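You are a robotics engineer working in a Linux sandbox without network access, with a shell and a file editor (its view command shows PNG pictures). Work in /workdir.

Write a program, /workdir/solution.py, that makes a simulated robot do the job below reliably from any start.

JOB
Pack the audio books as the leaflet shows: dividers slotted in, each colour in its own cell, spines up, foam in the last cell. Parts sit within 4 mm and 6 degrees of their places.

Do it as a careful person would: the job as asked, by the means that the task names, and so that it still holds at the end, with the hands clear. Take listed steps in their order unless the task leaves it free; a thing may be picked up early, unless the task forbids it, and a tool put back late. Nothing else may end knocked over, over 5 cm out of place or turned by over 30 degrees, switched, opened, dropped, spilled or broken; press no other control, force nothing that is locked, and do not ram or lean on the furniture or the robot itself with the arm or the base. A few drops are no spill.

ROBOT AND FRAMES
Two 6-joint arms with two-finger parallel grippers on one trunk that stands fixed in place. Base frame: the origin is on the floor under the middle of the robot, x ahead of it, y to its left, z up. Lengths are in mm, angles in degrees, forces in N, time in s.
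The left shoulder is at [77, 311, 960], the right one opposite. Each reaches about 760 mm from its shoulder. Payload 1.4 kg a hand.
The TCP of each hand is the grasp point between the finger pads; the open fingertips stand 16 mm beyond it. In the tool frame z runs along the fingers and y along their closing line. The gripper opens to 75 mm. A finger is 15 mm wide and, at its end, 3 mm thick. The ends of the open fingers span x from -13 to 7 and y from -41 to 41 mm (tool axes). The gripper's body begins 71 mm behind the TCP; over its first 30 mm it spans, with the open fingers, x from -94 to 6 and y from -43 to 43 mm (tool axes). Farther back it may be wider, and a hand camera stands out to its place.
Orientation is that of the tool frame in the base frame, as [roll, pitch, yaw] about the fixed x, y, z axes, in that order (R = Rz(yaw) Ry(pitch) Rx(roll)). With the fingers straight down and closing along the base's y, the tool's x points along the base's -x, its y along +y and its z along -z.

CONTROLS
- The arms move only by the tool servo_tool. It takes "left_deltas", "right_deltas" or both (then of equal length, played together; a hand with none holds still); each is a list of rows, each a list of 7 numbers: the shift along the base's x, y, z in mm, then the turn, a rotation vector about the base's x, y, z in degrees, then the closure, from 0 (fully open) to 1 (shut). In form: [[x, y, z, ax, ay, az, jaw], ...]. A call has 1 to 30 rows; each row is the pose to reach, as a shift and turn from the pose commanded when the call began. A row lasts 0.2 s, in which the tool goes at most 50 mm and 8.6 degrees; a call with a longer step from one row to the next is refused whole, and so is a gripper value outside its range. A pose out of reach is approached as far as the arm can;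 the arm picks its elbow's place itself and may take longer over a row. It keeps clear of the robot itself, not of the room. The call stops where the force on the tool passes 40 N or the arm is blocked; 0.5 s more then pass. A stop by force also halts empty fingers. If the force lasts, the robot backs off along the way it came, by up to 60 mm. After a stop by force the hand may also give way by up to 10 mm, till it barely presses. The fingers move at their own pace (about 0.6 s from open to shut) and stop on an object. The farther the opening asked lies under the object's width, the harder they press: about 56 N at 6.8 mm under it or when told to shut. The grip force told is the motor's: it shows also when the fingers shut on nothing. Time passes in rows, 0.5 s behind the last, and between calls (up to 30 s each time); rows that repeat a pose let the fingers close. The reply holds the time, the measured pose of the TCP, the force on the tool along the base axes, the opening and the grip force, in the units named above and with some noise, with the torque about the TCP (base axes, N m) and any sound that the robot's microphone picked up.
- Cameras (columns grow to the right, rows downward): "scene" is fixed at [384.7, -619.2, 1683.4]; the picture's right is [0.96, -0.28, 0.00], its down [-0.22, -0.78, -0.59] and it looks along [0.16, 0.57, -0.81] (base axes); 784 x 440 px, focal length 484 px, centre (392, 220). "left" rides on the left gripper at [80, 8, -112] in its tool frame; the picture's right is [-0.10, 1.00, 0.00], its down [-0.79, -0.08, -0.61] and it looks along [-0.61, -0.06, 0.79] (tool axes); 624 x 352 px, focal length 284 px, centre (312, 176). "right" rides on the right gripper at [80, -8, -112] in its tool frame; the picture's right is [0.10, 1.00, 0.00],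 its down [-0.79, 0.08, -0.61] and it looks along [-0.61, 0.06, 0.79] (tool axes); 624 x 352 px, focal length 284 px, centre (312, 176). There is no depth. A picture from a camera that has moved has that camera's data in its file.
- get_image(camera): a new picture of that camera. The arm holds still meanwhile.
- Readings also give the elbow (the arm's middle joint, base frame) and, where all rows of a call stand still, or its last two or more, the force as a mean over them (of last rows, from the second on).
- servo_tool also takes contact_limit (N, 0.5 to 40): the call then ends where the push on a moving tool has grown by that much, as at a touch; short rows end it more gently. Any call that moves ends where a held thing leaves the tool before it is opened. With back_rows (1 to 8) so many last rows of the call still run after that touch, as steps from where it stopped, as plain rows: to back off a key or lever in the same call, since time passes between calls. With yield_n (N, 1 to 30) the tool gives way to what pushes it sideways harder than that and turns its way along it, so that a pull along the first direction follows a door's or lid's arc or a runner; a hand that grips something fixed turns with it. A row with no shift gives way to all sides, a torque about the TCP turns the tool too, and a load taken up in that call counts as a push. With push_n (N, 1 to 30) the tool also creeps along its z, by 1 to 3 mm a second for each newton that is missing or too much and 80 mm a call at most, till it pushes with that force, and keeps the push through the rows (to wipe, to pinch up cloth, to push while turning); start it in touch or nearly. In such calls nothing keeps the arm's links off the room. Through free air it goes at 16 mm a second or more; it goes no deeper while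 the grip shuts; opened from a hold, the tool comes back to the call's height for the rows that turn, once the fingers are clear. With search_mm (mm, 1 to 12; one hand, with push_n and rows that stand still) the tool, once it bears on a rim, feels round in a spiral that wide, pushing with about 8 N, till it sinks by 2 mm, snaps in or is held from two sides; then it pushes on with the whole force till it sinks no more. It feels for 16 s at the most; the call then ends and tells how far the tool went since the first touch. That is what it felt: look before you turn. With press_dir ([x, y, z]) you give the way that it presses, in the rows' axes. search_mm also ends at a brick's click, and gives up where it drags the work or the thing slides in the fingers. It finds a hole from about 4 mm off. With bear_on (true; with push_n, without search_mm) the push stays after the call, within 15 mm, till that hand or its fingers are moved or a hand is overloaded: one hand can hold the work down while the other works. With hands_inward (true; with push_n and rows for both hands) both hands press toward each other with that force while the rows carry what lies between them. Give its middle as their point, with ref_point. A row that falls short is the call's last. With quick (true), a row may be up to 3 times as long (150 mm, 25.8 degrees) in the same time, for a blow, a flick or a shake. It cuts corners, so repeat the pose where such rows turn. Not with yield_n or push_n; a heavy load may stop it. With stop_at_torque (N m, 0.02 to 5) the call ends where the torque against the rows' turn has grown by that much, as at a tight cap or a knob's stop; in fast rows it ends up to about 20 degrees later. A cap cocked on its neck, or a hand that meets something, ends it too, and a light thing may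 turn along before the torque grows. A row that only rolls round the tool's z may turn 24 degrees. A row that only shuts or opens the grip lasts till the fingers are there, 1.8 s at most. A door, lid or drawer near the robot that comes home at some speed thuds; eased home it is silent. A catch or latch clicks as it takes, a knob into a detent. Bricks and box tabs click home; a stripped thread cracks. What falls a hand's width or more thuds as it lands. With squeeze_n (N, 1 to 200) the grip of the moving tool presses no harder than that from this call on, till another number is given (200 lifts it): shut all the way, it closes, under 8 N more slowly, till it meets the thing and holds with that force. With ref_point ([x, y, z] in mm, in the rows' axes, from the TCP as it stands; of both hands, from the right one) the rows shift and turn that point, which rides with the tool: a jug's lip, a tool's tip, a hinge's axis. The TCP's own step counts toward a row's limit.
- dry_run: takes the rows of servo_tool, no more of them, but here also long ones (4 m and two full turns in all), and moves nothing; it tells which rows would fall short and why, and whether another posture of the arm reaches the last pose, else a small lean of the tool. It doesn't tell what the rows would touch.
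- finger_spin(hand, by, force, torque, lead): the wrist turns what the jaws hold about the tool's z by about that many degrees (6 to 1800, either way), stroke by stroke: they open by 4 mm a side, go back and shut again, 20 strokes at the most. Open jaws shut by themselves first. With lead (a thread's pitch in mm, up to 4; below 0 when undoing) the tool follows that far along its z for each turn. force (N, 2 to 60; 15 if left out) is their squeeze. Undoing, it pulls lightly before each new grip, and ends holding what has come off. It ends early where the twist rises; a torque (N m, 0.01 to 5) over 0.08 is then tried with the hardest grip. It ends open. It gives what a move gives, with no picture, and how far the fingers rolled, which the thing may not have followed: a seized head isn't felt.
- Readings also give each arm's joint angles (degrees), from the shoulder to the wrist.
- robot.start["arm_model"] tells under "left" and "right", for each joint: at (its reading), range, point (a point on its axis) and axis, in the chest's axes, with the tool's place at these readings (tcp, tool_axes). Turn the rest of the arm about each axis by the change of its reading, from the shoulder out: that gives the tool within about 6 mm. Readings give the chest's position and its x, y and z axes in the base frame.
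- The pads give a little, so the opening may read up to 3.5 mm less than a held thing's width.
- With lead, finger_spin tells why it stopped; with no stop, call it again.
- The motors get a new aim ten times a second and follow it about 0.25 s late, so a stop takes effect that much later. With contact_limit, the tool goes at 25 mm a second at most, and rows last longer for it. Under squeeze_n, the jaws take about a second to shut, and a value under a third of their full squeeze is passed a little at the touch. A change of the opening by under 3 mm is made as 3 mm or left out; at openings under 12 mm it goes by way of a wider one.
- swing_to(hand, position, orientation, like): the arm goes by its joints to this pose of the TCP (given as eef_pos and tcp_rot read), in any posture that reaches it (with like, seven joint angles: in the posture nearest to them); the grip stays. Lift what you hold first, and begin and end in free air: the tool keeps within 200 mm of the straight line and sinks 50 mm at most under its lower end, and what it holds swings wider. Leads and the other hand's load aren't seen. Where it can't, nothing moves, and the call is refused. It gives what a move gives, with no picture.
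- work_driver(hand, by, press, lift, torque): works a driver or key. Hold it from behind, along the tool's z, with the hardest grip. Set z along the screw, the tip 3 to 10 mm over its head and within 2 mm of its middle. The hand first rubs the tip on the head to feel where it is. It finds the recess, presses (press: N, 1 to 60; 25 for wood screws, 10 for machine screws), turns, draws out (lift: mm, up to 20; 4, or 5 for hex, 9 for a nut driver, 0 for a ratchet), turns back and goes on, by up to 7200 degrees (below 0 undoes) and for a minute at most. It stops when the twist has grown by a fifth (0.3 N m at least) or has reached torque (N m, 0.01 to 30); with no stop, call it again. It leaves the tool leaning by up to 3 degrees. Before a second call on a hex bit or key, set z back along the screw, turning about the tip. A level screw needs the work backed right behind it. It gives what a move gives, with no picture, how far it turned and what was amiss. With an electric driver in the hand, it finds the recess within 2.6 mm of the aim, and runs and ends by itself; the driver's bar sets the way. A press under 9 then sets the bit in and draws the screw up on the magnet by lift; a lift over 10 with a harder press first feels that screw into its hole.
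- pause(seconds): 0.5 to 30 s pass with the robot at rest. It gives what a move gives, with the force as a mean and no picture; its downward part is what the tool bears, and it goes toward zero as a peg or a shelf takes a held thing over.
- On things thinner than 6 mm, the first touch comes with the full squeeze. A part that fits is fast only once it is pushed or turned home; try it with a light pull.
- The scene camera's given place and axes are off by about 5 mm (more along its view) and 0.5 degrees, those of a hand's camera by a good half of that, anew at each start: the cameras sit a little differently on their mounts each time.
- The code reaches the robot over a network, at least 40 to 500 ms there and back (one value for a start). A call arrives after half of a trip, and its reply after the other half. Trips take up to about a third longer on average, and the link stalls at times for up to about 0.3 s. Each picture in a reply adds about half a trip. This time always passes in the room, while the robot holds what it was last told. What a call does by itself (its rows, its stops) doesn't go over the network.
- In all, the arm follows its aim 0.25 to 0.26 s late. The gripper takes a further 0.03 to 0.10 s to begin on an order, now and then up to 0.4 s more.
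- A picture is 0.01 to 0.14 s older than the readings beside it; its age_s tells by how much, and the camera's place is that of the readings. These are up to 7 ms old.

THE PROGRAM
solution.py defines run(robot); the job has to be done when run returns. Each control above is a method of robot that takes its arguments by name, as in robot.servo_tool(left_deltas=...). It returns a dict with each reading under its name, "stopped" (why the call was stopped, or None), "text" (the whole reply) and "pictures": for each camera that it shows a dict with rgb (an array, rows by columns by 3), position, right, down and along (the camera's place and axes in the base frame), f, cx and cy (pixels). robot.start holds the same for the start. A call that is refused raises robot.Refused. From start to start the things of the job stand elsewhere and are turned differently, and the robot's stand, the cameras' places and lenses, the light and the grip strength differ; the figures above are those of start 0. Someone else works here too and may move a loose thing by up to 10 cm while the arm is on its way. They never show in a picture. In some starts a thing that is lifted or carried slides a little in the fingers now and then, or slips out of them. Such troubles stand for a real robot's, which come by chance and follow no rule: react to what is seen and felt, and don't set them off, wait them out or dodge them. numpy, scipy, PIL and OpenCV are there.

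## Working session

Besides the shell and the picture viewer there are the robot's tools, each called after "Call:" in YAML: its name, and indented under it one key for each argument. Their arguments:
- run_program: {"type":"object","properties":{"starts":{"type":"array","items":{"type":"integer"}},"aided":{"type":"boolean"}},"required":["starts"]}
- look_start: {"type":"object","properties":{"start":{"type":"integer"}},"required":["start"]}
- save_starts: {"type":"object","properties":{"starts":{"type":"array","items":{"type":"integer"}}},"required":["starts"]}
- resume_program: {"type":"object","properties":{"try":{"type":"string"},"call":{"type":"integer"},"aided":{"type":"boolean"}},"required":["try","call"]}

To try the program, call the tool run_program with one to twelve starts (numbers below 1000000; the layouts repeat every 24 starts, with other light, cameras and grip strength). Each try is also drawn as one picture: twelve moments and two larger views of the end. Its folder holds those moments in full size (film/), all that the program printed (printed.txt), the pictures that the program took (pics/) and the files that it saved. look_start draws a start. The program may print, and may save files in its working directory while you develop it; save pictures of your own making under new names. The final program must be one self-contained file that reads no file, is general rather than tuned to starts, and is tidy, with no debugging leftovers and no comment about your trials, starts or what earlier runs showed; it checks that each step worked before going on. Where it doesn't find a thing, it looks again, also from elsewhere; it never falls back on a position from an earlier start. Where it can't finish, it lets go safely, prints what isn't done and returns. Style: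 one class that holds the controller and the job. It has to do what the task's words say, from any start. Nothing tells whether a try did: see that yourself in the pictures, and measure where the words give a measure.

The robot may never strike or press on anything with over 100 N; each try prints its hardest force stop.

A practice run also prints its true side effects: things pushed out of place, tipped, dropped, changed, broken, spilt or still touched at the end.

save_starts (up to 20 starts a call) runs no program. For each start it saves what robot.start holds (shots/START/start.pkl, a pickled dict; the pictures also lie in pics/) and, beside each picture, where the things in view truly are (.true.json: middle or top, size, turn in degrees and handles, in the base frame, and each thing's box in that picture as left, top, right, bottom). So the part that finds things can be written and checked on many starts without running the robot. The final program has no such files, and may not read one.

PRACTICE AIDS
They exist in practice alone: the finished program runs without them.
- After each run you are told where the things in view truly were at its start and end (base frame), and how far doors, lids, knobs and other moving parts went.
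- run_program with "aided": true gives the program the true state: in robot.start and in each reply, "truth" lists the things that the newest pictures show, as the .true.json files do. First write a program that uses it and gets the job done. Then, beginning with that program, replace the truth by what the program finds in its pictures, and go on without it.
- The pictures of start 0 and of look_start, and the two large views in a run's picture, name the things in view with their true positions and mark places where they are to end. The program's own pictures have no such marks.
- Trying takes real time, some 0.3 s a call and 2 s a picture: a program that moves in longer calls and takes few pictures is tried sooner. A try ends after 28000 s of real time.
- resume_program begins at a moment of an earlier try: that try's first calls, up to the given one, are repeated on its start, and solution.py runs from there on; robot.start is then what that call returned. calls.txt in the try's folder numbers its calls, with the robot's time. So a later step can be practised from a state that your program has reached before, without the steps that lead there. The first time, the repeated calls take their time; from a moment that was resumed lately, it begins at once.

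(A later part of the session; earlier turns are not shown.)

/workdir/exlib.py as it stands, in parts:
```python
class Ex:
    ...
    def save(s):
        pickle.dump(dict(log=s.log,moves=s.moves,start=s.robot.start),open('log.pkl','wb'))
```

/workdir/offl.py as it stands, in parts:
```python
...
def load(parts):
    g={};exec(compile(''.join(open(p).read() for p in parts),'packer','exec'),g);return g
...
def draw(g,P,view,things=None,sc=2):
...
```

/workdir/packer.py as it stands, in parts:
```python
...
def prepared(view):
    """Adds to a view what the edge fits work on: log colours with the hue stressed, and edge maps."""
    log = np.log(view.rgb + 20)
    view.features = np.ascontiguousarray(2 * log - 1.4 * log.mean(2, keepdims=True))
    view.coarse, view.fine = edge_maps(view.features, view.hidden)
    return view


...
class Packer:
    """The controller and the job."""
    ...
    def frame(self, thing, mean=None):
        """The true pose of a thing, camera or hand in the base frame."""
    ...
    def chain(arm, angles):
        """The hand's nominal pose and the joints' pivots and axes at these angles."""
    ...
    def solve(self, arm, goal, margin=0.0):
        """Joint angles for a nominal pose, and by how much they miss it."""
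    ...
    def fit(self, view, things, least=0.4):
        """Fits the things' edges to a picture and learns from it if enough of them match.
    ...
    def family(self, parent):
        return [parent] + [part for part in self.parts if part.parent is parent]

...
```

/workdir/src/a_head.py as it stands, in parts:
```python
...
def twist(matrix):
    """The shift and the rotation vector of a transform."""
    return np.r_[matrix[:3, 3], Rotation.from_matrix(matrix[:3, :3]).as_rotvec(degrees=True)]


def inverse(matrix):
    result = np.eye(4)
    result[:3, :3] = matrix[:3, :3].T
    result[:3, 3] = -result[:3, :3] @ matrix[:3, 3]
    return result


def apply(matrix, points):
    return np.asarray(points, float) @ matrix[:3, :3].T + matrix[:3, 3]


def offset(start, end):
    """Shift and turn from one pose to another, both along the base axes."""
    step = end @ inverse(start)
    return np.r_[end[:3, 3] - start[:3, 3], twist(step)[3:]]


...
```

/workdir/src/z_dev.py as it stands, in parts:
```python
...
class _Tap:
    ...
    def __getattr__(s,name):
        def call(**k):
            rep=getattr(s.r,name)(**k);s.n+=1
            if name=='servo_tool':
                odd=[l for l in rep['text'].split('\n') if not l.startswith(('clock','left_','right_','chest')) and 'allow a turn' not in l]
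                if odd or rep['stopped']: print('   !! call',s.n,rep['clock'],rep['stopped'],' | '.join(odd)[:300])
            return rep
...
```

```bash
cd /workdir; for s in $(seq 36 47); do echo "=== $s"; grep -E 'Not done|LOST|!!|Error|label|wall grip' runs/009_start$s/log.txt | cut -c1-150; done
```

```text
=== 36
wall grip left [-25.  85.  50.   0. 160.   0.] 7 7
label [np.float32(0.14841986), np.float32(0.62117386)]
   !! call 104 194.9 stopped in row 5 (right hand): the held thing left the tool; the commanded pose is now the measured one stopped in row 5 (right h
Not done: something slipped out of the fingers
=== 37
wall grip left [-25.  85.  50.   0. 160.   0.] 7 7
   !! call 26 54.5 None left hand out of reach, approached as far as the arm can: row 2 (row 2: the arm can't take that pose from this posture; short 
label [np.float32(0.68267584), np.float32(0.6931472)]
Not done: the red cassette doesn't go into its cell
=== 38
wall grip left [-75. -85.  50.   0. 160.   0.] 9 9
label [np.float32(0.6493447), np.float32(0.63908005)]
   !! call 135 213.0 stopped in row 4 (right hand): the held thing left the tool; the commanded pose is now the measured one stopped in row 4 (right h
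Not done: something slipped out of the fingers
=== 39
wall grip left [-25.  85.  50.   0. 160.   0.] 6 6
label [np.float32(0.28768206), np.float32(0.7044468)]
   !! call 183 389.6 stopped in row 8 (right hand): the arm was blocked; the commanded pose is now the measured one stops so far: 1 | stopped in row 8
   !! call 184 395.4 None stops so far: 1
   !! call 185 398.0 None stops so far: 1
   !! call 186 403.8 None stops so far: 1
   !! call 187 405.3 None stops so far: 1
   !! call 188 407.4 None stops so far: 1
   !! call 191 412.3 None stops so far: 1
   !! call 192 415.7 None stops so far: 1
   !! call 194 418.8 None stops so far: 1
   !! call 195 421.1 None stops so far: 1
   !! call 196 423.1 None stops so far: 1
   !! call 197 424.5 None stops so far: 1
   !! call 198 426.2 None stops so far: 1
   !! call 199 429.7 None stops so far: 1
   !! call 200 432.0 None stops so far: 1
   !! call 203 435.7 None stops so far: 1
   !! call 204 437.7 None stops so far: 1
   !! call 206 440.8 None stops so far: 1
   !! call 207 442.1 None stops so far: 1
   !! call 208 443.3 None stops so far: 1
   !! call 209 444.5 None stops so far: 1
   !! call 210 445.8 None stops so far: 1
   !! call 211 448.0 None stops so far: 1
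   !! call 214 452.7 None stops so far: 1
   !! call 215 456.1 None stops so far: 1
   !! call 217 458.7 None stops so far: 1
   !! call 218 461.3 None stops so far: 1
   !! call 219 463.3 None stops so far: 1
   !! call 220 464.7 None stops so far: 1
   !! call 221 466.4 None stops so far: 1
   !! call 222 469.1 None right hand out of reach, approached as far as the arm can: row 9 (row 9: the arm can't take that pose from this posture; sho
   !! call 223 470.1 None right hand out of reach, approached as far as the arm can: row 1 (row 1: the arm can't take that pose from this posture; sho
   !! call 226 472.5 None right hand out of reach, approached as far as the arm can: row 1 (row 1: the arm can't take that pose from this posture; sho
   !! call 227 476.2 None stops so far: 1
   !! call 228 481.9 None stops so far: 1
   !! call 230 484.6 None stops so far: 1
   !! call 231 486.0 None stops so far: 1
   !! call 232 487.4 None stops so far: 1
   !! call 233 489.7 None stops so far: 1
   !! call 236 494.4 None stops so far: 1
   !! call 237 497.8 None stops so far: 1
   !! call 239 500.4 None stops so far: 1
   !! call 240 502.5 None stops so far: 1
   !! call 241 504.6 None stops so far: 1
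   !! call 242 506.0 None stops so far: 1
   !! call 243 507.8 None stops so far: 1
   !! call 244 511.1 None stops so far: 1
   !! call 245 513.1 None stops so far: 1
   !! call 248 516.7 None stops so far: 1
   !! call 249 519.4 None stops so far: 1
   !! call 250 521.8 None stops so far: 1
   !! call 251 524.1 None stops so far: 1
   !! call 252 526.1 None stops so far: 1
   !! call 253 531.9 None stops so far: 1
   !! call 255 535.2 None stops so far: 1
   !! call 256 536.6 None stops so far: 1
   !! call 257 537.8 None stops so far: 1
   !! call 258 538.9 None stops so far: 1
   !! call 259 540.2 None stops so far: 1
   !! call 260 542.4 None stops so far: 1
   !! call 263 547.1 None stops so far: 1
   !! call 264 550.7 None stops so far: 1
   !! call 266 553.5 None stops so far: 1
   !! call 267 555.6 None stops so far: 1
   !! call 268 557.6 None stops so far: 1
   !! call 269 559.0 None stops so far: 1
   !! call 270 560.9 None stops so far: 1
   !! call 271 564.1 None stops so far: 1
   !! call 272 566.2 None stops so far: 1
   !! call 275 569.0 None right hand out of reach, approached as far as the arm can: row 3 (row 3: the arm can't take that pose from this posture; sho
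   !! call 276 572.0 None stops so far: 1
   !! call 277 577.8 None stops so far: 1
   !! call 279 581.5 None right hand out of reach, approached as far as the arm can: row 11 (row 11: the arm can't take that pose from this posture; s
   !! call 280 582.5 None right hand out of reach, approached as far as the arm can: row 1 (row 1: the arm can't take that pose from this posture; sho
   !! call 283 586.1 None stops so far: 1
   !! call 284 588.3 None stops so far: 1
   !! call 285 589.9 None right hand out of reach, approached as far as the arm can: row 4 (row 4: the arm can't take that pose from this posture; sho
   !! call 286 592.6 None stops so far: 1
   !! call 287 598.4 None stops so far: 1
   !! call 289 602.2 None right hand out of reach, approached as far as the arm can: row 11 (row 11: the arm can't take that pose from this posture; s
   !! call 290 603.2 None right hand out of reach, approached as far as the arm can: row 1 (row 1: the arm can't take that pose from this posture; sho
   !! call 293 605.6 None right hand out of reach, approached as far as the arm can: row 1 (row 1: the arm can't take that pose from this posture; sho
   !! call 294 608.4 None stops so far: 1
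   !! call 295 614.1 None stops so far: 1
   !! call 297 617.8 None right hand out of reach, approached as far as the arm can: row 11 (row 11: the arm can't take that pose from this posture; s
   !! call 298 618.8 None right hand out of reach, approached as far as the arm can: row 1 (row 1: the arm can't take that pose from this posture; sho
   !! call 301 621.2 None right hand out of reach, approached as far as the arm can: row 1 (row 1: the arm can't take that pose from this posture; sho
   !! call 302 625.0 None stops so far: 1
   !! call 303 630.8 None stops so far: 1
   !! call 305 634.7 None stops so far: 1
   !! call 306 635.7 None right hand out of reach, approached as far as the arm can: row 1 (row 1: the arm can't take that pose from this posture; sho
   !! call 309 638.0 None right hand out of reach, approached as far as the arm can: row 1 (row 1: the arm can't take that pose from this posture; sho
   !! call 310 640.9 None stops so far: 1
   !! call 311 646.7 None stops so far: 1
   !! call 313 650.5 None right hand out of reach, approached as far as the arm can: row 11 (row 11: the arm can't take that pose from this posture; s
   !! call 314 651.5 None right hand out of reach, approached as far as the arm can: row 1 (row 1: the arm can't take that pose from this posture; sho
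   !! call 317 653.9 None right hand out of reach, approached as far as the arm can: row 1 (row 1: the arm can't take that pose from this posture; sho
   !! call 318 657.5 None stops so far: 1
   !! call 319 663.3 None stops so far: 1
   !! call 321 667.1 None stops so far: 1
Not done: the yellow cassette doesn't go into its cell
   !! call 322 670.7 None stops so far: 1
   !! call 323 672.1 None right hand out of reach, approached as far as the arm can: row 1 (row 1: the arm can't take that pose from this posture; sho
=== 40
=== 41
=== 42
wall grip right [-25. -85.  50.   0. 160.   0.] 7 7
   !! call 29 48.5 stopped in row 7 (right hand): the force on the tool passed its limit at 40 N (the readings are from after the stop); the commanded
   !! call 30 49.9 None stops so far: 1, the hardest at 40 N
   !! call 31 51.4 None stops so far: 1, the hardest at 40 N
   !! call 32 52.6 None stops so far: 1, the hardest at 40 N
   !! call 33 54.0 None stops so far: 1, the hardest at 40 N
   !! call 34 55.8 None stops so far: 1, the hardest at 40 N
   !! call 35 57.6 None stops so far: 1, the hardest at 40 N
   !! call 36 59.2 None stops so far: 1, the hardest at 40 N
   !! call 37 60.9 None stops so far: 1, the hardest at 40 N
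   !! call 38 62.5 None stops so far: 1, the hardest at 40 N
   !! call 39 63.5 None stops so far: 1, the hardest at 40 N
   !! call 40 64.7 None stops so far: 1, the hardest at 40 N
   !! call 41 66.5 None stops so far: 1, the hardest at 40 N
   !! call 42 68.3 None stops so far: 1, the hardest at 40 N
   !! call 44 71.7 None stops so far: 1, the hardest at 40 N
   !! call 45 74.7 None stops so far: 1, the hardest at 40 N
label [np.float32(0.65633345), np.float32(0.7249563)]
   !! call 47 78.1 None stops so far: 1, the hardest at 40 N
   !! call 49 80.5 None stops so far: 1, the hardest at 40 N
   !! call 50 82.9 None stops so far: 1, the hardest at 40 N
   !! call 51 85.0 None stops so far: 1, the hardest at 40 N
   !! call 52 86.2 None stops so far: 1, the hardest at 40 N
   !! call 53 87.8 None stops so far: 1, the hardest at 40 N
   !! call 54 91.8 None stops so far: 1, the hardest at 40 N
   !! call 55 93.8 None stops so far: 1, the hardest at 40 N
   !! call 58 96.8 None stops so far: 1, the hardest at 40 N
   !! call 59 98.4 None stops so far: 1, the hardest at 40 N
   !! call 62 101.2 None stops so far: 1, the hardest at 40 N
   !! call 64 107.2 None stops so far: 1, the hardest at 40 N
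   !! call 65 109.0 None stops so far: 1, the hardest at 40 N
   !! call 67 115.1 None stops so far: 1, the hardest at 40 N
   !! call 68 116.7 None stops so far: 1, the hardest at 40 N
   !! call 70 122.8 None stops so far: 1, the hardest at 40 N
   !! call 71 124.2 None stops so far: 1, the hardest at 40 N
   !! call 72 126.2 None stops so far: 1, the hardest at 40 N
   !! call 73 128.8 None stops so far: 1, the hardest at 40 N
   !! call 76 132.0 None stops so far: 1, the hardest at 40 N
   !! call 77 134.2 None stops so far: 1, the hardest at 40 N
   !! call 78 135.8 None stops so far: 1, the hardest at 40 N
   !! call 81 139.0 None stops so far: 1, the hardest at 40 N
   !! call 83 145.1 None stops so far: 1, the hardest at 40 N
   !! call 84 146.5 None stops so far: 1, the hardest at 40 N
   !! call 86 152.6 None stops so far: 1, the hardest at 40 N
   !! call 87 154.2 None stops so far: 1, the hardest at 40 N
   !! call 89 160.2 None stops so far: 1, the hardest at 40 N
   !! call 90 161.7 None stops so far: 1, the hardest at 40 N
   !! call 91 163.7 None stops so far: 1, the hardest at 40 N
   !! call 92 166.5 None stops so far: 1, the hardest at 40 N
   !! call 95 169.7 None stops so far: 1, the hardest at 40 N
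   !! call 96 171.9 None stops so far: 1, the hardest at 40 N
   !! call 97 174.3 None stops so far: 1, the hardest at 40 N
   !! call 98 175.9 None stops so far: 1, the hardest at 40 N
   !! call 101 179.2 None stops so far: 1, the hardest at 40 N
   !! call 103 185.2 None stops so far: 1, the hardest at 40 N
   !! call 104 187.1 None stops so far: 1, the hardest at 40 N
   !! call 106 193.1 None stops so far: 1, the hardest at 40 N
   !! call 107 194.3 None stops so far: 1, the hardest at 40 N
   !! call 109 200.4 None stops so far: 1, the hardest at 40 N
   !! call 110 201.6 None stops so far: 1, the hardest at 40 N
   !! call 111 203.6 None stops so far: 1, the hardest at 40 N
   !! call 112 206.2 None stops so far: 1, the hardest at 40 N
   !! call 115 209.4 None stops so far: 1, the hardest at 40 N
   !! call 116 211.9 None stops so far: 1, the hardest at 40 N
   !! call 117 214.3 None stops so far: 1, the hardest at 40 N
   !! call 118 216.7 None stops so far: 1, the hardest at 40 N
   !! call 119 219.1 None stops so far: 1, the hardest at 40 N
   !! call 120 221.5 None stops so far: 1, the hardest at 40 N
   !! call 121 223.9 None stops so far: 1, the hardest at 40 N
   !! call 122 226.3 None stops so far: 1, the hardest at 40 N
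   !! call 123 227.9 None stops so far: 1, the hardest at 40 N
   !! call 126 231.2 None stops so far: 1, the hardest at 40 N
   !! call 128 237.3 None stops so far: 1, the hardest at 40 N
   !! call 129 238.7 None stops so far: 1, the hardest at 40 N
   !! call 131 244.9 None stops so far: 1, the hardest at 40 N
   !! call 132 246.1 None stops so far: 1, the hardest at 40 N
   !! call 134 252.2 None stops so far: 1, the hardest at 40 N
   !! call 135 253.4 None stops so far: 1, the hardest at 40 N
   !! call 136 255.4 None stops so far: 1, the hardest at 40 N
   !! call 137 258.0 None stops so far: 1, the hardest at 40 N
   !! call 140 261.3 None stops so far: 1, the hardest at 40 N
   !! call 141 263.7 None stops so far: 1, the hardest at 40 N
   !! call 142 265.3 None stops so far: 1, the hardest at 40 N
   !! call 145 268.5 None stops so far: 1, the hardest at 40 N
   !! call 147 274.6 None stops so far: 1, the hardest at 40 N
   !! call 148 276.0 None stops so far: 1, the hardest at 40 N
   !! call 150 282.1 None stops so far: 1, the hardest at 40 N
   !! call 151 283.4 None stops so far: 1, the hardest at 40 N
   !! call 153 289.6 None stops so far: 1, the hardest at 40 N
   !! call 154 290.8 None stops so far: 1, the hardest at 40 N
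   !! call 155 292.8 None stops so far: 1, the hardest at 40 N
   !! call 156 295.4 None stops so far: 1, the hardest at 40 N
   !! call 159 298.6 None stops so far: 1, the hardest at 40 N
   !! call 160 301.0 None stops so far: 1, the hardest at 40 N
   !! call 161 303.2 None stops so far: 1, the hardest at 40 N
   !! call 162 305.4 None stops so far: 1, the hardest at 40 N
   !! call 163 307.7 None stops so far: 1, the hardest at 40 N
   !! call 164 310.1 None stops so far: 1, the hardest at 40 N
   !! call 165 312.5 None stops so far: 1, the hardest at 40 N
   !! call 166 314.9 None stops so far: 1, the hardest at 40 N
   !! call 167 316.5 None stops so far: 1, the hardest at 40 N
   !! call 170 319.8 None stops so far: 1, the hardest at 40 N
   !! call 172 325.9 None stops so far: 1, the hardest at 40 N
   !! call 173 327.1 None stops so far: 1, the hardest at 40 N
   !! call 175 333.2 None stops so far: 1, the hardest at 40 N
   !! call 176 334.6 None stops so far: 1, the hardest at 40 N
   !! call 178 337.5 None stops so far: 1, the hardest at 40 N
   !! call 179 343.1 None stops so far: 1, the hardest at 40 N
   !! call 180 344.9 None stops so far: 1, the hardest at 40 N
   !! call 181 350.6 None stops so far: 1, the hardest at 40 N
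   !! call 182 352.2 None stops so far: 1, the hardest at 40 N
   !! call 183 357.8 None stops so far: 1, the hardest at 40 N
   !! call 184 359.4 None stops so far: 1, the hardest at 40 N
   !! call 185 365.0 None stops so far: 1, the hardest at 40 N
   !! call 186 366.2 None stops so far: 1, the hardest at 40 N
   !! call 187 368.2 None stops so far: 1, the hardest at 40 N
   !! call 190 373.2 None stops so far: 1, the hardest at 40 N
   !! call 192 375.6 None stops so far: 1, the hardest at 40 N
   !! call 193 377.9 None stops so far: 1, the hardest at 40 N
   !! call 194 379.9 None stops so far: 1, the hardest at 40 N
   !! call 195 381.1 None stops so far: 1, the hardest at 40 N
   !! call 196 382.7 None stops so far: 1, the hardest at 40 N
   !! call 197 386.1 None stops so far: 1, the hardest at 40 N
   !! call 198 388.1 None stops so far: 1, the hardest at 40 N
   !! call 201 391.2 None stops so far: 1, the hardest at 40 N
   !! call 202 393.6 None stops so far: 1, the hardest at 40 N
   !! call 203 396.0 None stops so far: 1, the hardest at 40 N
   !! call 204 398.4 None stops so far: 1, the hardest at 40 N
   !! call 205 400.8 None stops so far: 1, the hardest at 40 N
   !! call 206 403.2 None stops so far: 1, the hardest at 40 N
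   !! call 207 405.9 None stops so far: 1, the hardest at 40 N
   !! call 208 407.5 None stops so far: 1, the hardest at 40 N
   !! call 211 410.2 None stops so far: 1, the hardest at 40 N
   !! call 213 416.3 None stops so far: 1, the hardest at 40 N
   !! call 214 418.1 None stops so far: 1, the hardest at 40 N
   !! call 216 424.2 None stops so far: 1, the hardest at 40 N
   !! call 217 426.2 None stops so far: 1, the hardest at 40 N
   !! call 219 432.3 None stops so far: 1, the hardest at 40 N
   !! call 220 434.3 None stops so far: 1, the hardest at 40 N
   !! call 221 436.3 None stops so far: 1, the hardest at 40 N
   !! call 222 439.1 None stops so far: 1, the hardest at 40 N
   !! call 225 442.4 None stops so far: 1, the hardest at 40 N
   !! call 226 444.6 None stops so far: 1, the hardest at 40 N
   !! call 227 447.0 None stops so far: 1, the hardest at 40 N
   !! call 228 449.4 None stops so far: 1, the hardest at 40 N
   !! call 229 451.8 None stops so far: 1, the hardest at 40 N
   !! call 230 454.2 None stops so far: 1, the hardest at 40 N
   !! call 231 456.6 None stops so far: 1, the hardest at 40 N
   !! call 232 459.1 None stops so far: 1, the hardest at 40 N
   !! call 233 460.7 None stops so far: 1, the hardest at 40 N
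   !! call 236 463.5 None stops so far: 1, the hardest at 40 N
   !! call 238 469.6 None stops so far: 1, the hardest at 40 N
   !! call 239 471.4 None stops so far: 1, the hardest at 40 N
   !! call 241 477.5 None stops so far: 1, the hardest at 40 N
   !! call 242 479.2 None stops so far: 1, the hardest at 40 N
   !! call 244 485.2 None stops so far: 1, the hardest at 40 N
   !! call 245 487.1 None stops so far: 1, the hardest at 40 N
   !! call 246 489.1 None stops so far: 1, the hardest at 40 N
   !! call 247 491.7 None stops so far: 1, the hardest at 40 N
   !! call 250 495.0 None stops so far: 1, the hardest at 40 N
   !! call 251 497.2 None stops so far: 1, the hardest at 40 N
   !! call 252 499.6 None stops so far: 1, the hardest at 40 N
   !! call 253 502.0 None stops so far: 1, the hardest at 40 N
   !! call 254 504.4 None stops so far: 1, the hardest at 40 N
   !! call 255 506.9 None stops so far: 1, the hardest at 40 N
   !! call 256 509.3 None stops so far: 1, the hardest at 40 N
   !! call 257 511.7 None stops so far: 1, the hardest at 40 N
   !! call 258 513.3 None stops so far: 1, the hardest at 40 N
   !! call 261 516.1 None stops so far: 1, the hardest at 40 N
   !! call 263 522.2 None stops so far: 1, the hardest at 40 N
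   !! call 264 523.8 None stops so far: 1, the hardest at 40 N
   !! call 266 529.9 None stops so far: 1, the hardest at 40 N
   !! call 267 531.6 None stops so far: 1, the hardest at 40 N
   !! call 269 537.7 None stops so far: 1, the hardest at 40 N
   !! call 270 539.5 None left hand out of reach, approached as far as the arm can: row 6 (row 6: joint 4 at its end (1 is at the shoulder); short by 
   !! call 271 540.9 None left hand out of reach, approached as far as the arm can: row 4 (row 4: joint 4 at its end (1 is at the shoulder); short by 
   !! call 272 542.0 None left hand out of reach, approached as far as the arm can: row 2 (row 2: joint 4 at its end (1 is at the shoulder); short by 
   !! call 275 543.8 None left hand out of reach, approached as far as the arm can: row 1 (row 1: joint 4 at its end (1 is at the shoulder); short by 
   !! call 276 545.4 None stops so far: 1, the hardest at 40 N
   !! call 279 547.9 None left hand out of reach, approached as far as the arm can: row 4 (row 4: joint 4 at its end (1 is at the shoulder); short by 
   !! call 281 553.9 None stops so far: 1, the hardest at 40 N
   !! call 282 555.2 None left hand out of reach, approached as far as the arm can: row 3 (row 3: joint 4 at its end (1 is at the shoulder); short by 
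   !! call 284 561.2 None stops so far: 1, the hardest at 40 N
   !! call 285 562.2 None left hand out of reach, approached as far as the arm can: row 2 (row 2: joint 4 at its end (1 is at the shoulder); short by 
   !! call 287 568.2 None stops so far: 1, the hardest at 40 N
   !! call 288 569.5 None left hand out of reach, approached as far as the arm can: row 3 (row 3: joint 4 at its end (1 is at the shoulder); short by 
   !! call 289 570.7 None left hand out of reach, approached as far as the arm can: row 3 (row 3: joint 4 at its end (1 is at the shoulder); short by 
   !! call 290 571.5 None left hand out of reach, approached as far as the arm can: row 1 (row 1: joint 4 at its end (1 is at the shoulder); short by 
   !! call 293 573.3 None left hand out of reach, approached as far as the arm can: row 1 (row 1: joint 4 at its end (1 is at the shoulder); short by 
   !! call 294 574.9 None stops so far: 1, the hardest at 40 N
   !! call 297 577.0 None left hand out of reach, approached as far as the arm can: row 3 (row 3: joint 4 at its end (1 is at the shoulder); short by 
   !! call 299 583.1 None stops so far: 1, the hardest at 40 N
   !! call 300 584.2 None left hand out of reach, approached as far as the arm can: row 2 (row 2: joint 4 at its end (1 is at the shoulder); short by 
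   !! call 302 590.2 None stops so far: 1, the hardest at 40 N
   !! call 303 591.5 None left hand out of reach, approached as far as the arm can: row 3 (row 3: joint 4 at its end (1 is at the shoulder); short by 
   !! call 305 597.5 None stops so far: 1, the hardest at 40 N
   !! call 306 598.8 None left hand out of reach, approached as far as the arm can: row 3 (row 3: joint 4 at its end (1 is at the shoulder); short by 
   !! call 307 600.0 None left hand out of reach, approached as far as the arm can: row 3 (row 3: joint 4 at its end (1 is at the shoulder); short by 
   !! call 308 600.8 None left hand out of reach, approached as far as the arm can: row 1 (row 1: joint 4 at its end (1 is at the shoulder); short by 
   !! call 311 602.6 None left hand out of reach, approached as far as the arm can: row 1 (row 1: joint 4 at its end (1 is at the shoulder); short by 
   !! call 312 604.2 None stops so far: 1, the hardest at 40 N
   !! call 315 606.4 None left hand out of reach, approached as far as the arm can: row 3 (row 3: joint 4 at its end (1 is at the shoulder); short by 
   !! call 317 612.5 None stops so far: 1, the hardest at 40 N
   !! call 318 613.5 None left hand out of reach, approached as far as the arm can: row 2 (row 2: joint 4 at its end (1 is at the shoulder); short by 
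   !! call 320 619.6 None stops so far: 1, the hardest at 40 N
   !! call 321 620.6 None left hand out of reach, approached as far as the arm can: row 2 (row 2: joint 4 at its end (1 is at the shoulder); short by 
   !! call 323 626.6 None stops so far: 1, the hardest at 40 N
   !! call 324 627.6 None left hand out of reach, approached as far as the arm can: row 2 (row 2: joint 4 at its end (1 is at the shoulder); short by 
   !! call 325 628.9 None left hand out of reach, approached as far as the arm can: row 3 (row 3: joint 4 at its end (1 is at the shoulder); short by 
Not done: the cross divider doesn't go into its grooves
   !! call 326 630.2 None left hand out of reach, approached as far as the arm can: row 1 (row 1: joint 4 at its end (1 is at the shoulder); short by 
   !! call 327 633.6 None stops so far: 1, the hardest at 40 N
=== 43
wall grip left [-25.  85.  50.   0. 160.   0.] 7 7
label [np.float32(0.5991185), np.float32(0.5937748)]
=== 44
wall grip left [-25.  85.  50.   0. 160.   0.] 6 6
label [np.float32(0.21414757), np.float32(0.6314577)]
   !! call 187 322.5 None right hand out of reach, approached as far as the arm can: row 3 (row 3: the arm can't take that pose from this posture; sho
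   !! call 192 330.0 None right hand out of reach, approached as far as the arm can: row 6 (row 6: joint 3 at its end (1 is at the shoulder); short by
Not done: the yellow cassette doesn't go into its cell
=== 45
wall grip left [-119.  -58.   50. -122.  122.   11.] 7 10
wall grip left [-25.  85.  50.   0. 170.   0.] 4 4
wall grip left [-25.  85.  50.   0. 170.   0.] 2 2
label [np.float32(0.25593328), np.float32(0.6811707)]
Not done: the red cassette is out of reach
=== 46
wall grip right [-75. -85.  50.   0. 170.   0.] 6 6
label [np.float32(0.3101549), np.float32(0.72054625)]
Not done: the red cassette doesn't go into its cell
=== 47
```

```bash
cd /workdir; sed -i "s/if not l.startswith(('clock','left_','right_','chest'))/if not l.startswith(('clock','left_','right_','chest','stops so far'))/" src/z_dev.py; for s in 40 41 47; do tail -4 runs/009_start$s/log.txt | cut -c1-250; done; echo; tail -3 runs/009_start43/log.txt| cut -c1-150; for s in 37 44 46; do echo == $s; grep -v '^      fit\|!!' runs/009_start$s/log.txt | tail -12 | cut -c1-130; done
```

```text
           ~~~~~~~~~~~~^^
Refused: -0.001 is not a number from 0 to 1
           ~~~~~~~~~~~~^^
Refused: -0.001 is not a number from 0 to 1
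           ~~~~~~~~~~~~^^
Refused: -0.001 is not a number from 0 to 1

      fit 242 view 140 left boxx20 m=0.56 n=511 z=4.7 t=0.1
      fit 243 view 141 right boxx20 m=0.60 n=805 z=3.9 t=0.2
DONE foam 0.5592247243746126 [-1.5  0.7  0.4  0.3  0.8 -0.4]
== 37
   in box [-54.2 -68.7  56.3   1.   -1.4   0.4] in hand [ -1.2  -0.3  64.7  -0.3 174.    0.6]
   in box [-58.8 -70.8  94.   -0.    1.    0. ] in hand [ -1.9  -0.3  63.4  -0.1 172.9   0.6]
 settled True [[-112.4, -69.6, 83.7], [-3.4, -69.1, 83.8]]
 lowered [[-109.0, -68.2, 54.8], [0.0, -67.6, 57.1]]
 wiggled [[-108.6, -68.4, 54.6], [0.3, -67.6, 57.0]]
   in box [-54.3 -67.9  55.8   1.1  -1.3   0.4] in hand [ -1.9  -0.3  63.4  -0.1 172.9   0.6]
   in box [-57.6 -69.5  92.   -0.1  -1.1  -0.1] in hand [ -1.3  -0.4  64.   -0.2 173.9   0.7]
 settled True [[-111.9, -69.9, 80.3], [-2.9, -69.6, 80.3]]
 lowered [[-109.2, -68.8, 55.2], [-0.2, -68.5, 57.0]]
 wiggled [[-109.1, -68.7, 55.4], [-0.1, -67.9, 56.9]]
   in box [-54.9 -68.4  56.2   1.1  -0.8   0.4] in hand [ -1.3  -0.4  64.   -0.2 173.9   0.7]
Not done: the red cassette doesn't go into its cell
== 44
   in box [62.6 30.  56.   0.8 -1.8  0.4] in hand [-32.2  -0.4  72.   -0.2 147.3   0.5]
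   in box [57.7 28.8 94.6 -0.1  0.5 -0.4] in hand [-32.4  -0.4  71.7  -0.2 146.7   0.7]
 settled True [[3.3, 29.3, 83.4], [112.3, 29.7, 83.7]]
 lowered [[3.9, 29.7, 53.3], [112.9, 30.1, 54.3]]
 wiggled [[7.5, 28.6, 54.7], [116.4, 29.0, 57.3]]
   in box [62.5 28.6 55.8  0.8 -1.9  0.1] in hand [-32.3  -0.4  72.3  -0.3 147.2   0.7]
   in box [57.1 28.9 93.  -0.1  1.2  0.1] in hand [-32.8  -0.4  71.5  -0.2 146.    0.7]
 settled True [[3.4, 28.4, 82.6], [112.4, 28.7, 82.8]]
 lowered [[4.9, 29.1, 54.1], [113.9, 29.3, 55.3]]
 wiggled [[9.2, 29.7, 53.5], [118.1, 29.9, 56.4]]
   in box [64.  29.6 55.3  0.6 -2.3  0.1] in hand [-32.4  -0.4  71.5  -0.3 146.7   0.8]
Not done: the yellow cassette doesn't go into its cell
== 46
   in box [63.  72.1 55.7  1.1 -1.2  0.3] in hand [-37.5  -0.5  72.7   0.  142.2   0.6]
   in box [55.4 69.9 90.4 -0.1  0.9  0.2] in hand [-36.7  -0.5  73.5   0.1 141.7   0.8]
 settled True [[2.9, 69.8, 83.0], [111.9, 70.2, 82.9]]
 lowered [[3.8, 70.6, 52.4], [112.8, 70.9, 53.6]]
 wiggled [[7.3, 70.5, 52.4], [116.2, 70.7, 55.3]]
   in box [63.8 70.6 55.5  0.6 -2.2  0.1] in hand [-38.1  -0.5  72.4   0.1 142.4   0.8]
   in box [57.7 69.7 91.2 -0.4 -0.1  0.1] in hand [-36.8  -0.5  74.7   0.2 142.4   1. ]
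 settled True [[3.6, 70.4, 84.2], [112.6, 70.5, 84.2]]
 lowered [[6.3, 71.3, 52.9], [115.3, 71.4, 54.5]]
 wiggled [[5.7, 69.2, 53.6], [114.6, 69.3, 55.6]]
   in box [61.  69.2 56.2  0.7 -1.5  0.1] in hand [-37.   -0.5  73.4   0.2 142.9   1.1]
Not done: the red cassette doesn't go into its cell
```

```bash
cd /workdir; grep -v 'stops so far: 1$\|None stops' runs/009_start42/log.txt | grep -v 'crossx1' | head -28 | cut -c1-150; echo; grep -v 'None stops' runs/009_start39/log.txt | grep -v 'crossx1' | sed -n '14,50p' | cut -c1-130
```

```text
rack [452. 310. 740.] 0.45318064835976013
rack [ 452. -286.  740.] 0.45844150811087253
box [612. -14. 740.] -10.0 0.9106594705498037
foam [660. 205. 740.] 29.999999999999996 0.8093593183159828
      fit 1 view 1 scene rackx22 m=0.75 n=2806 z=2.9 t=0.6
      fit 2 view 3 left rackx22 m=0.61 n=1665 z=6.3 t=0.5
      fit 7 view 4 left rackx22 m=0.57 n=1577 z=4.8 t=0.2
      fit 12 view 5 left rackx22 m=0.64 n=1244 z=5.2 t=0.2
      fit 17 view 6 left rackx22 m=0.64 n=831 z=3.5 t=0.2
      fit 22 view 7 right rackx22 m=0.47 n=1825 z=7.8 t=0.5
      fit 27 view 8 right rackx22 m=0.49 n=1490 z=5.1 t=0.2
      fit 32 view 9 right rackx22 m=0.53 n=1304 z=5.7 t=0.2
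      fit 37 view 10 right rackx22 m=0.52 n=775 z=3.0 t=0.2
[np.float64(0.5795489752395784), np.float64(-0.7026665741274829), np.float64(-0.39857698554952775), np.float64(-0.40944447817660623)]
route 51.52201869097847 [[601.0, -5.0, -10.0], [569.0, -4.0, -9.0], [537.0, -3.0, -7.0], [506.0, -2.0, -5.0], [474.0, -2.0, -3.0], [442.0, -1.0, -2.0]
wall grip right [-25. -85.  50.   0. 160.   0.] 7 7
      fit 42 view 11 right rackx22 m=0.16 n=401 z=3.4 t=0.2
   !! call 29 48.5 stopped in row 7 (right hand): the force on the tool passed its limit at 40 N (the readings are from after the stop); the commanded
      fit 43 view 12 right boxx1 m=0.25 n=481 z=3.1 t=0.1
      fit 44 view 13 left boxx1 m=0.27 n=539 z=2.8 t=0.1
label [np.float32(0.65633345), np.float32(0.7249563)]
      fit 45 view 14 left rackx10 m=0.61 n=1172 z=2.6 t=0.1
pick comb 0.5733587664424054
[ 0.58 -0.29 -1.06]
      fit 46 view 15 right boxx1 m=0.11 n=489 z=2.7 t=0.1
      fit 47 view 15 right combx1 m=0.56 n=55 z=1.7 t=0.1
      fit 48 view 16 left boxx1 m=0.18 n=730 z=2.4 t=0.2
      fit 49 view 16 left combx1 m=0.73 n=51 z=1.5 t=0.0

[np.float64(0.2670631730061383), np.float64(-0.909023818181393), np.float64(-0.6814982280872373), np.float64(-0.6826840053184559)]
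route 17.706088670868454 [[624.0, 56.0, 9.0], [590.0, 53.0, 7.0], [557.0, 49.0, 5.0], [524.0, 45.0, 3.0], [491.0, 36.0, 1.0], [464
wall grip left [-25.  85.  50.   0. 160.   0.] 6 6
      fit 38 view 11 left rackx22 m=0.63 n=528 z=3.1 t=0.2
      fit 39 view 12 left boxx1 m=0.72 n=423 z=2.1 t=0.1
      fit 40 view 13 left boxx1 m=0.78 n=505 z=4.1 t=0.1
label [np.float32(0.28768206), np.float32(0.7044468)]
      fit 41 view 14 left rackx10 m=0.72 n=1011 z=4.5 t=0.1
pick comb 0.7101207513214381
[-0.58 -2.09 -1.29]
      fit 42 view 15 right boxx1 m=0.32 n=487 z=5.0 t=0.1
      fit 43 view 15 right combx1 m=0.51 n=72 z=5.3 t=0.1
      fit 44 view 16 left boxx1 m=0.66 n=541 z=1.8 t=0.1
      fit 45 view 16 left combx1 m=0.00  t=0.0
   in box [ -1.8  -1.7  78.9  -5.5  -5.4 -90.2] in hand [-62.2   0.4  49.9  -0.2 173.3  -0.5]
 settled False [[2.6, 81.0, 65.4], [2.6, -85.1, 82.5]]
 lowered [[3.6, 80.4, 57.2], [3.5, -85.6, 74.9]]
 wiggled [[-0.4, 81.6, 47.2], [0.1, -84.5, 63.9]]
      fit 46 view 17 right boxx1 m=0.30 n=482 z=2.8 t=0.1
      fit 47 view 17 right combx1 m=0.45 n=68 z=1.8 t=0.1
      fit 48 view 18 left boxx1 m=0.64 n=538 z=2.0 t=0.1
      fit 49 view 18 left combx1 m=0.00  t=0.0
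   in box [ -1.   -2.5  55.6  -4.3  -4.8 -89.8] in hand [-62.2   0.5  49.8  -0.2 173.3  -0.8]
 seen [[-1.1, 80.6, 47.2], [-0.9, -85.6, 64.0]]
 levelled [[2.4, 82.5, 53.8], [1.5, -84.5, 58.3]]
      fit 50 view 19 right boxx1 m=0.29 n=489 z=2.9 t=0.1
      fit 51 view 19 right combx1 m=0.44 n=66 z=1.0 t=0.1
   in box [  2.1  -1.   55.1  -0.3  -1.1 -90.3] in hand [-62.7   0.5  50.2  -0.2 172.7  -0.7]
 seen [[2.5, 82.5, 53.8], [1.7, -84.5, 56.3]]
      fit 52 view 20 right boxx1 m=0.31 n=496 z=1.9 t=0.1
      fit 53 view 20 right combx1 m=0.49 n=72 z=2.4 t=0.1
   in box [  3.1  -2.2  50.7   0.1  -1.1 -89.9] in hand [-62.6   0.7  53.7  -0.3 172.6  -0.9]
 seen [[3.0, 81.3, 49.9], [3.2, -85.7, 51.6]]
 down [1.67 2.17 5.29] [[1.7, 85.5, 15.1], [1.6, -81.5, 15.2]]
      fit 54 view 21 left boxx2 m=0.60 n=489 z=2.8 t=0.1
      fit 55 view 22 right boxx2 m=0.27 n=565 z=5.6 t=0.1
DONE comb 0.2892386700854631 [-0.1  0.7 -0.5 -0.9 -0.5 -0.3]
```

```bash
cd /workdir; export OMP_NUM_THREADS=1 OPENBLAS_NUM_THREADS=1; grep -v 'crossx1' runs/009_start39/log.txt | head -13 | cut -c1-120; cat > rep.py <<'E'
from offl import *
import types,gzip,os
g={};exec(compile(open('packer.py').read(),'packer','exec'),g);globals().update(g)
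m=types.ModuleType('packer_rec');sys.modules['packer_rec']=m;m.Record=Record
def state(run,n):
    d=run if os.path.isdir(str(run)) else sorted(glob.glob(f'runs/*_start{run}'))[-1]
    st,v,things,a,k=pickle.load(gzip.open(f'{d}/fit{n:03d}.pkl'));P=Packer.__new__(Packer);P.__dict__.update(st)
    im=cv2.imread(f'{d}/view{v.id:03d}.png',-1);v.rgb=im[...,2::-1].astype(np.float32);v.hidden=im[...,3]<255;prepared(v)
    return P,v,things,a,k
def mont(ims,cols=2,w=780,out='v/m.png'):
    ims=[cv2.resize(i,(w,int(w*0.563)),interpolation=cv2.INTER_AREA) for i in ims]
    while len(ims)%cols: ims.append(ims[0]*0)
    cv2.imwrite(out,np.vstack([np.hstack(ims[i:i+cols]) for i in range(0,len(ims),cols)]))
if __name__=='__main__':
    ims=[]
    for n in sys.argv[2:]:
        P,v,things,a,k=state(sys.argv[1],int(n));print(n,round(P.fit(v,things,0.0),2));ims.append(draw(g,P,v,things))
    mont(ims,min(2,len(ims)))
E
python3 rep.py 39 22 27 33 42
```

```text
rack [496. 374. 740.] 0.49311993489498085
rack [ 496. -214.  740.] 0.4442738891751678
box [618.  58. 740.] 10.0 0.9271924720766643
foam [640. 235. 740.] -29.999999999999996 0.8494386772699654
      fit 1 view 1 scene rackx22 m=0.72 n=2732 z=2.9 t=0.5
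      fit 2 view 3 left rackx22 m=0.70 n=1596 z=5.7 t=0.5
      fit 7 view 4 left rackx22 m=0.67 n=1447 z=7.0 t=0.2
      fit 12 view 5 left rackx22 m=0.71 n=1256 z=6.8 t=0.2
      fit 17 view 6 left rackx22 m=0.68 n=722 z=3.1 t=0.2
      fit 22 view 7 right rackx22 m=0.65 n=1887 z=6.5 t=0.6
      fit 27 view 8 right rackx22 m=0.66 n=1548 z=5.9 t=0.2
      fit 32 view 9 right rackx22 m=0.17 n=1417 z=3.4 t=0.5
      fit 33 view 10 right rackx22 m=0.63 n=886 z=7.8 t=0.4
22 0.65
27 0.66
33 0.63
42 0.32
```

View /workdir/v/m.png

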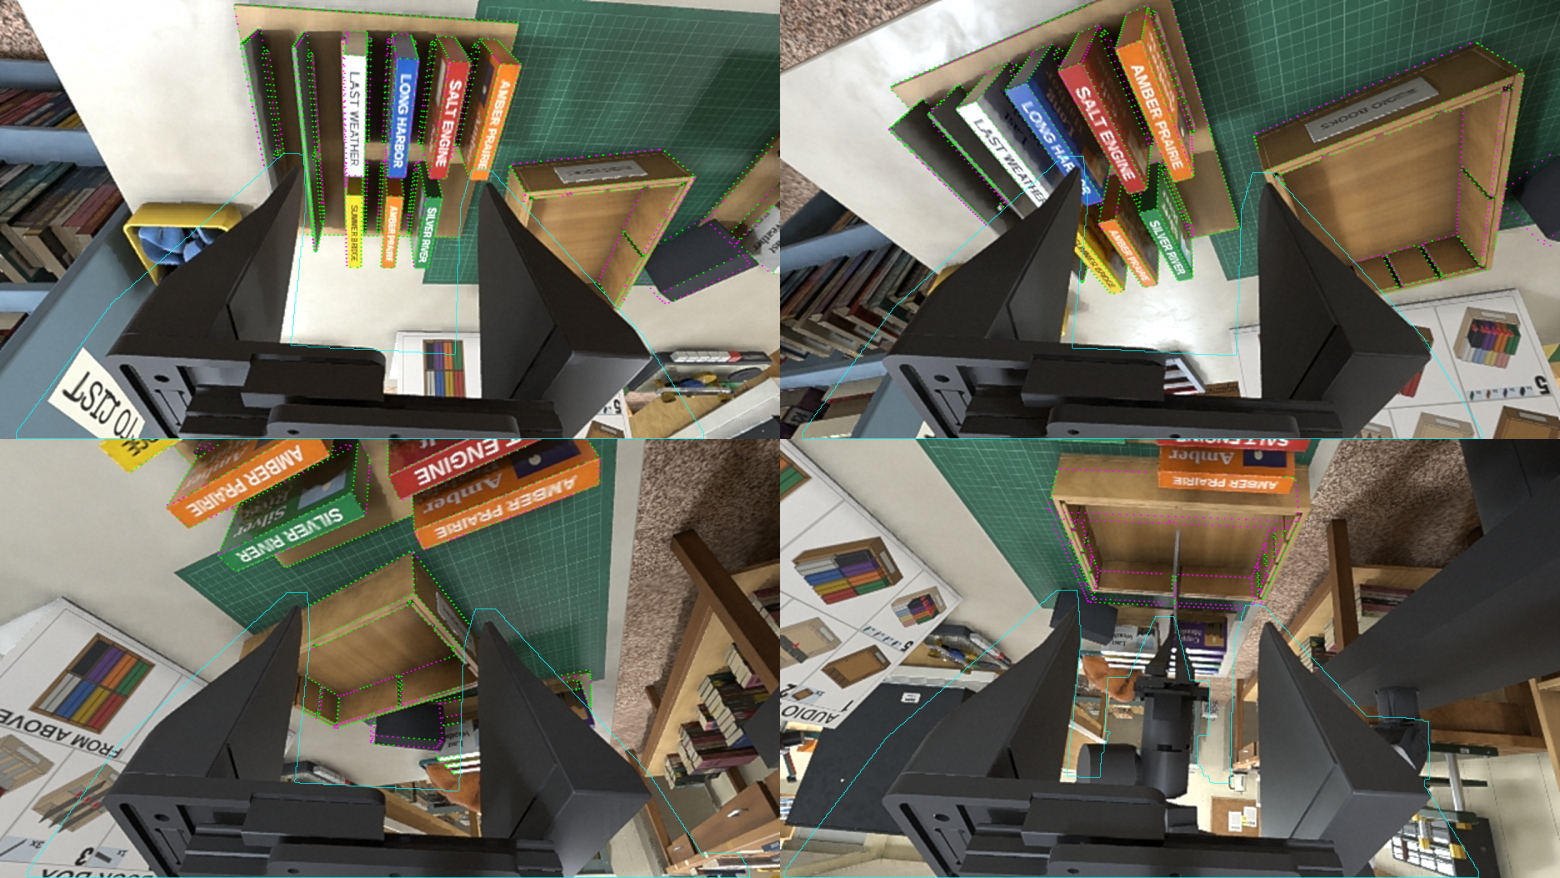

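```bash
cd /workdir; export OMP_NUM_THREADS=1 OPENBLAS_NUM_THREADS=1; cat > t8.py <<'E'
from rep import *
def joint_err(P,arm,before,after):
    hand,piv,ax=P.chain(arm,arm.angles);J=np.vstack([np.radians(np.cross(ax,hand[:3,3]-piv).T),ax.T])
    return np.linalg.solve(J,offset(before,after))
for n in (22,27,32,33,42,46,50,55):
    P,v,things,a,k=state(39,n);arm=v.camera.parent;b=P.frame(arm);st=arm.states[-6:]
    P.covariance[st,st]+=np.r_[[5]*3,[1.5]*3]**2
    things=[t for t in P.things if t.parent not in P.arms]
    m=P.fit(v,things,0);print(n,round(m,2),arm.angles,'off',twist(inverse(b)@P.frame(arm)),'j',joint_err(P,arm,b,P.frame(arm)),'tot',joint_err(P,arm,arm.reading,P.frame(arm)))
E
python3 t8.py
```

```text
22 0.65 [12.7 22.1 75.5 82.3 89.8 12.4] off [-2.02 -0.31 -1.45 -2.24 -3.25  2.07] j [-1.03 -3.26  3.67 -4.05 -1.49  1.06] tot [-1.03 -3.26  3.67 -4.05 -1.49  1.06]
27 0.66 [28.4 33.7 69.6 75.6 97.5 50.7] off [ 3.2  -0.87  2.67 -0.04 -0.02  0.03] j [ 0.23 -0.68  1.76 -1.1  -0.    0.26] tot [-0.39 -3.83  5.6  -5.43 -1.45  1.66]
32 0.22 [34.5 57.7 22.9 89.9 96.7 17.3] off [-8.31  1.37 -7.38 -3.37 -3.75  1.76] j [ -0.88 -12.12  21.46 -14.08  -2.14   0.39] tot [ -0.83 -27.12  50.73 -31.64  -3.64   2.46]
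33 0.64 [ 17.1  40.6  57.2  71.7  78.1 -42.9] off [ 7.99  3.86  6.45 -0.38  1.38  0.54] j [ 0.11 -0.58  2.87 -0.99  0.62  0.37] tot [-0.32 -4.36  8.84 -6.5  -0.9   1.89]
42 0.64 [  5.6  29.4  63.9  82.8  59.4 -79.6] off [-7.35 -5.33 -0.86  1.63 -1.06 -0.73] j [ 0.38 -0.5  -0.1  -1.74 -0.67  0.78] tot [-0.81 -3.66  5.37 -6.23 -1.52  1.68]
46 0.63 [  5.7  29.5  63.8  82.8  59.3 -79.6] off [-7.43 -2.28 -0.68  1.12 -1.   -0.93] j [ 0.48 -0.77  0.31 -1.35 -0.68  0.39] tot [-0.75 -3.72  5.37 -5.95 -1.66  1.72]
50 0.64 [  5.7  29.5  63.8  82.8  59.3 -79.6] off [-7.5  -2.04 -0.79  1.1  -0.97 -1.02] j [ 0.5  -0.82  0.36 -1.33 -0.65  0.31] tot [-0.73 -3.69  5.25 -5.86 -1.65  1.66]
55 0.58 [  5.7  29.5  63.7  82.8  59.3 -79.6] off [-7.29 -2.   -0.88  1.07 -0.96 -0.94] j [ 0.46 -0.77  0.29 -1.25 -0.65  0.33] tot [-0.76 -3.58  5.08 -5.72 -1.66  1.67]
```

```bash
cd /workdir; export OMP_NUM_THREADS=1 OPENBLAS_NUM_THREADS=1; cat > t8.py <<'E'
from rep import *
import re
def joint_err(P,arm,before,after):
    hand,piv,ax=P.chain(arm,arm.angles);J=np.vstack([np.radians(np.cross(ax,hand[:3,3]-piv).T),ax.T])
    return np.linalg.solve(J,offset(before,after))
out={}
for run in sys.argv[1:]:
  seen=set();rows=[]
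  for l in open(sorted(glob.glob(f'runs/*_start{run}'))[-1]+'/log.txt'):
    m=re.match(r'\s+fit (\d+) view (\d+) (left|right) (rack|box)',l)
    if not m or m[2] in seen or int(m[2])>62: continue
    seen.add(m[2]);P,v,things,a,k=state(run,int(m[1]));arm=v.camera.parent;st=arm.states[-6:]
    P.covariance[st,st]+=np.r_[[5]*3,[1.2]*3]**2
    things=[t for t in P.things if t.parent not in P.arms and t.kind!='foam']
    mm=P.fit(v,things,0)
    hand,piv,ax=P.chain(arm,arm.angles);lev=np.cross(ax,apply(hand,(-30,0,-100))-piv)[:,2]
    rows.append(np.r_[int(m[2]),arm.side,mm,len(P.family(arm))-1,arm.angles,joint_err(P,arm,arm.reading,P.frame(arm)),lev,twist(inverse(arm.reading)@P.frame(arm))])
  np.save(f'v/err{run}.npy',np.array(rows))
E
(python3 t8.py 39 37 43 &  python3 t8.py 44 45 46; wait); cat > t9.py <<'E'
import numpy as np,cv2
ims=[]
for run in (39,37,43,44,45,46):
  r=np.load(f'v/err{run}.npy');r=r[r[:,2]>0.45];row=[]
  for side in (1,-1):
    q=r[r[:,1]==side]
    for x,y in ((q[:,19],q[:,11:14].sum(1)),(q[:,20],q[:,14])):
      im=np.full((130,300,3),255,np.uint8);cv2.line(im,(150,0),(150,130),(200,200,200));y=y-np.median(y)
      for k in(-2,-1,0,1,2):cv2.line(im,(0,65-25*k),(300,65-25*k),(230,230,230))
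      for a,b,h in zip(x,y,q[:,3]): cv2.circle(im,(int(150+a*1.1),int(65-25*b)),2,(0,0,255) if h else (255,0,0),-1)
      cv2.rectangle(im,(0,0),(299,129),(0,0,0));row.append(im)
  ims.append(np.hstack(row))
cv2.imwrite('v/m.png',np.vstack(ims))
E
python3 t9.py
```

```text
(no output)
```

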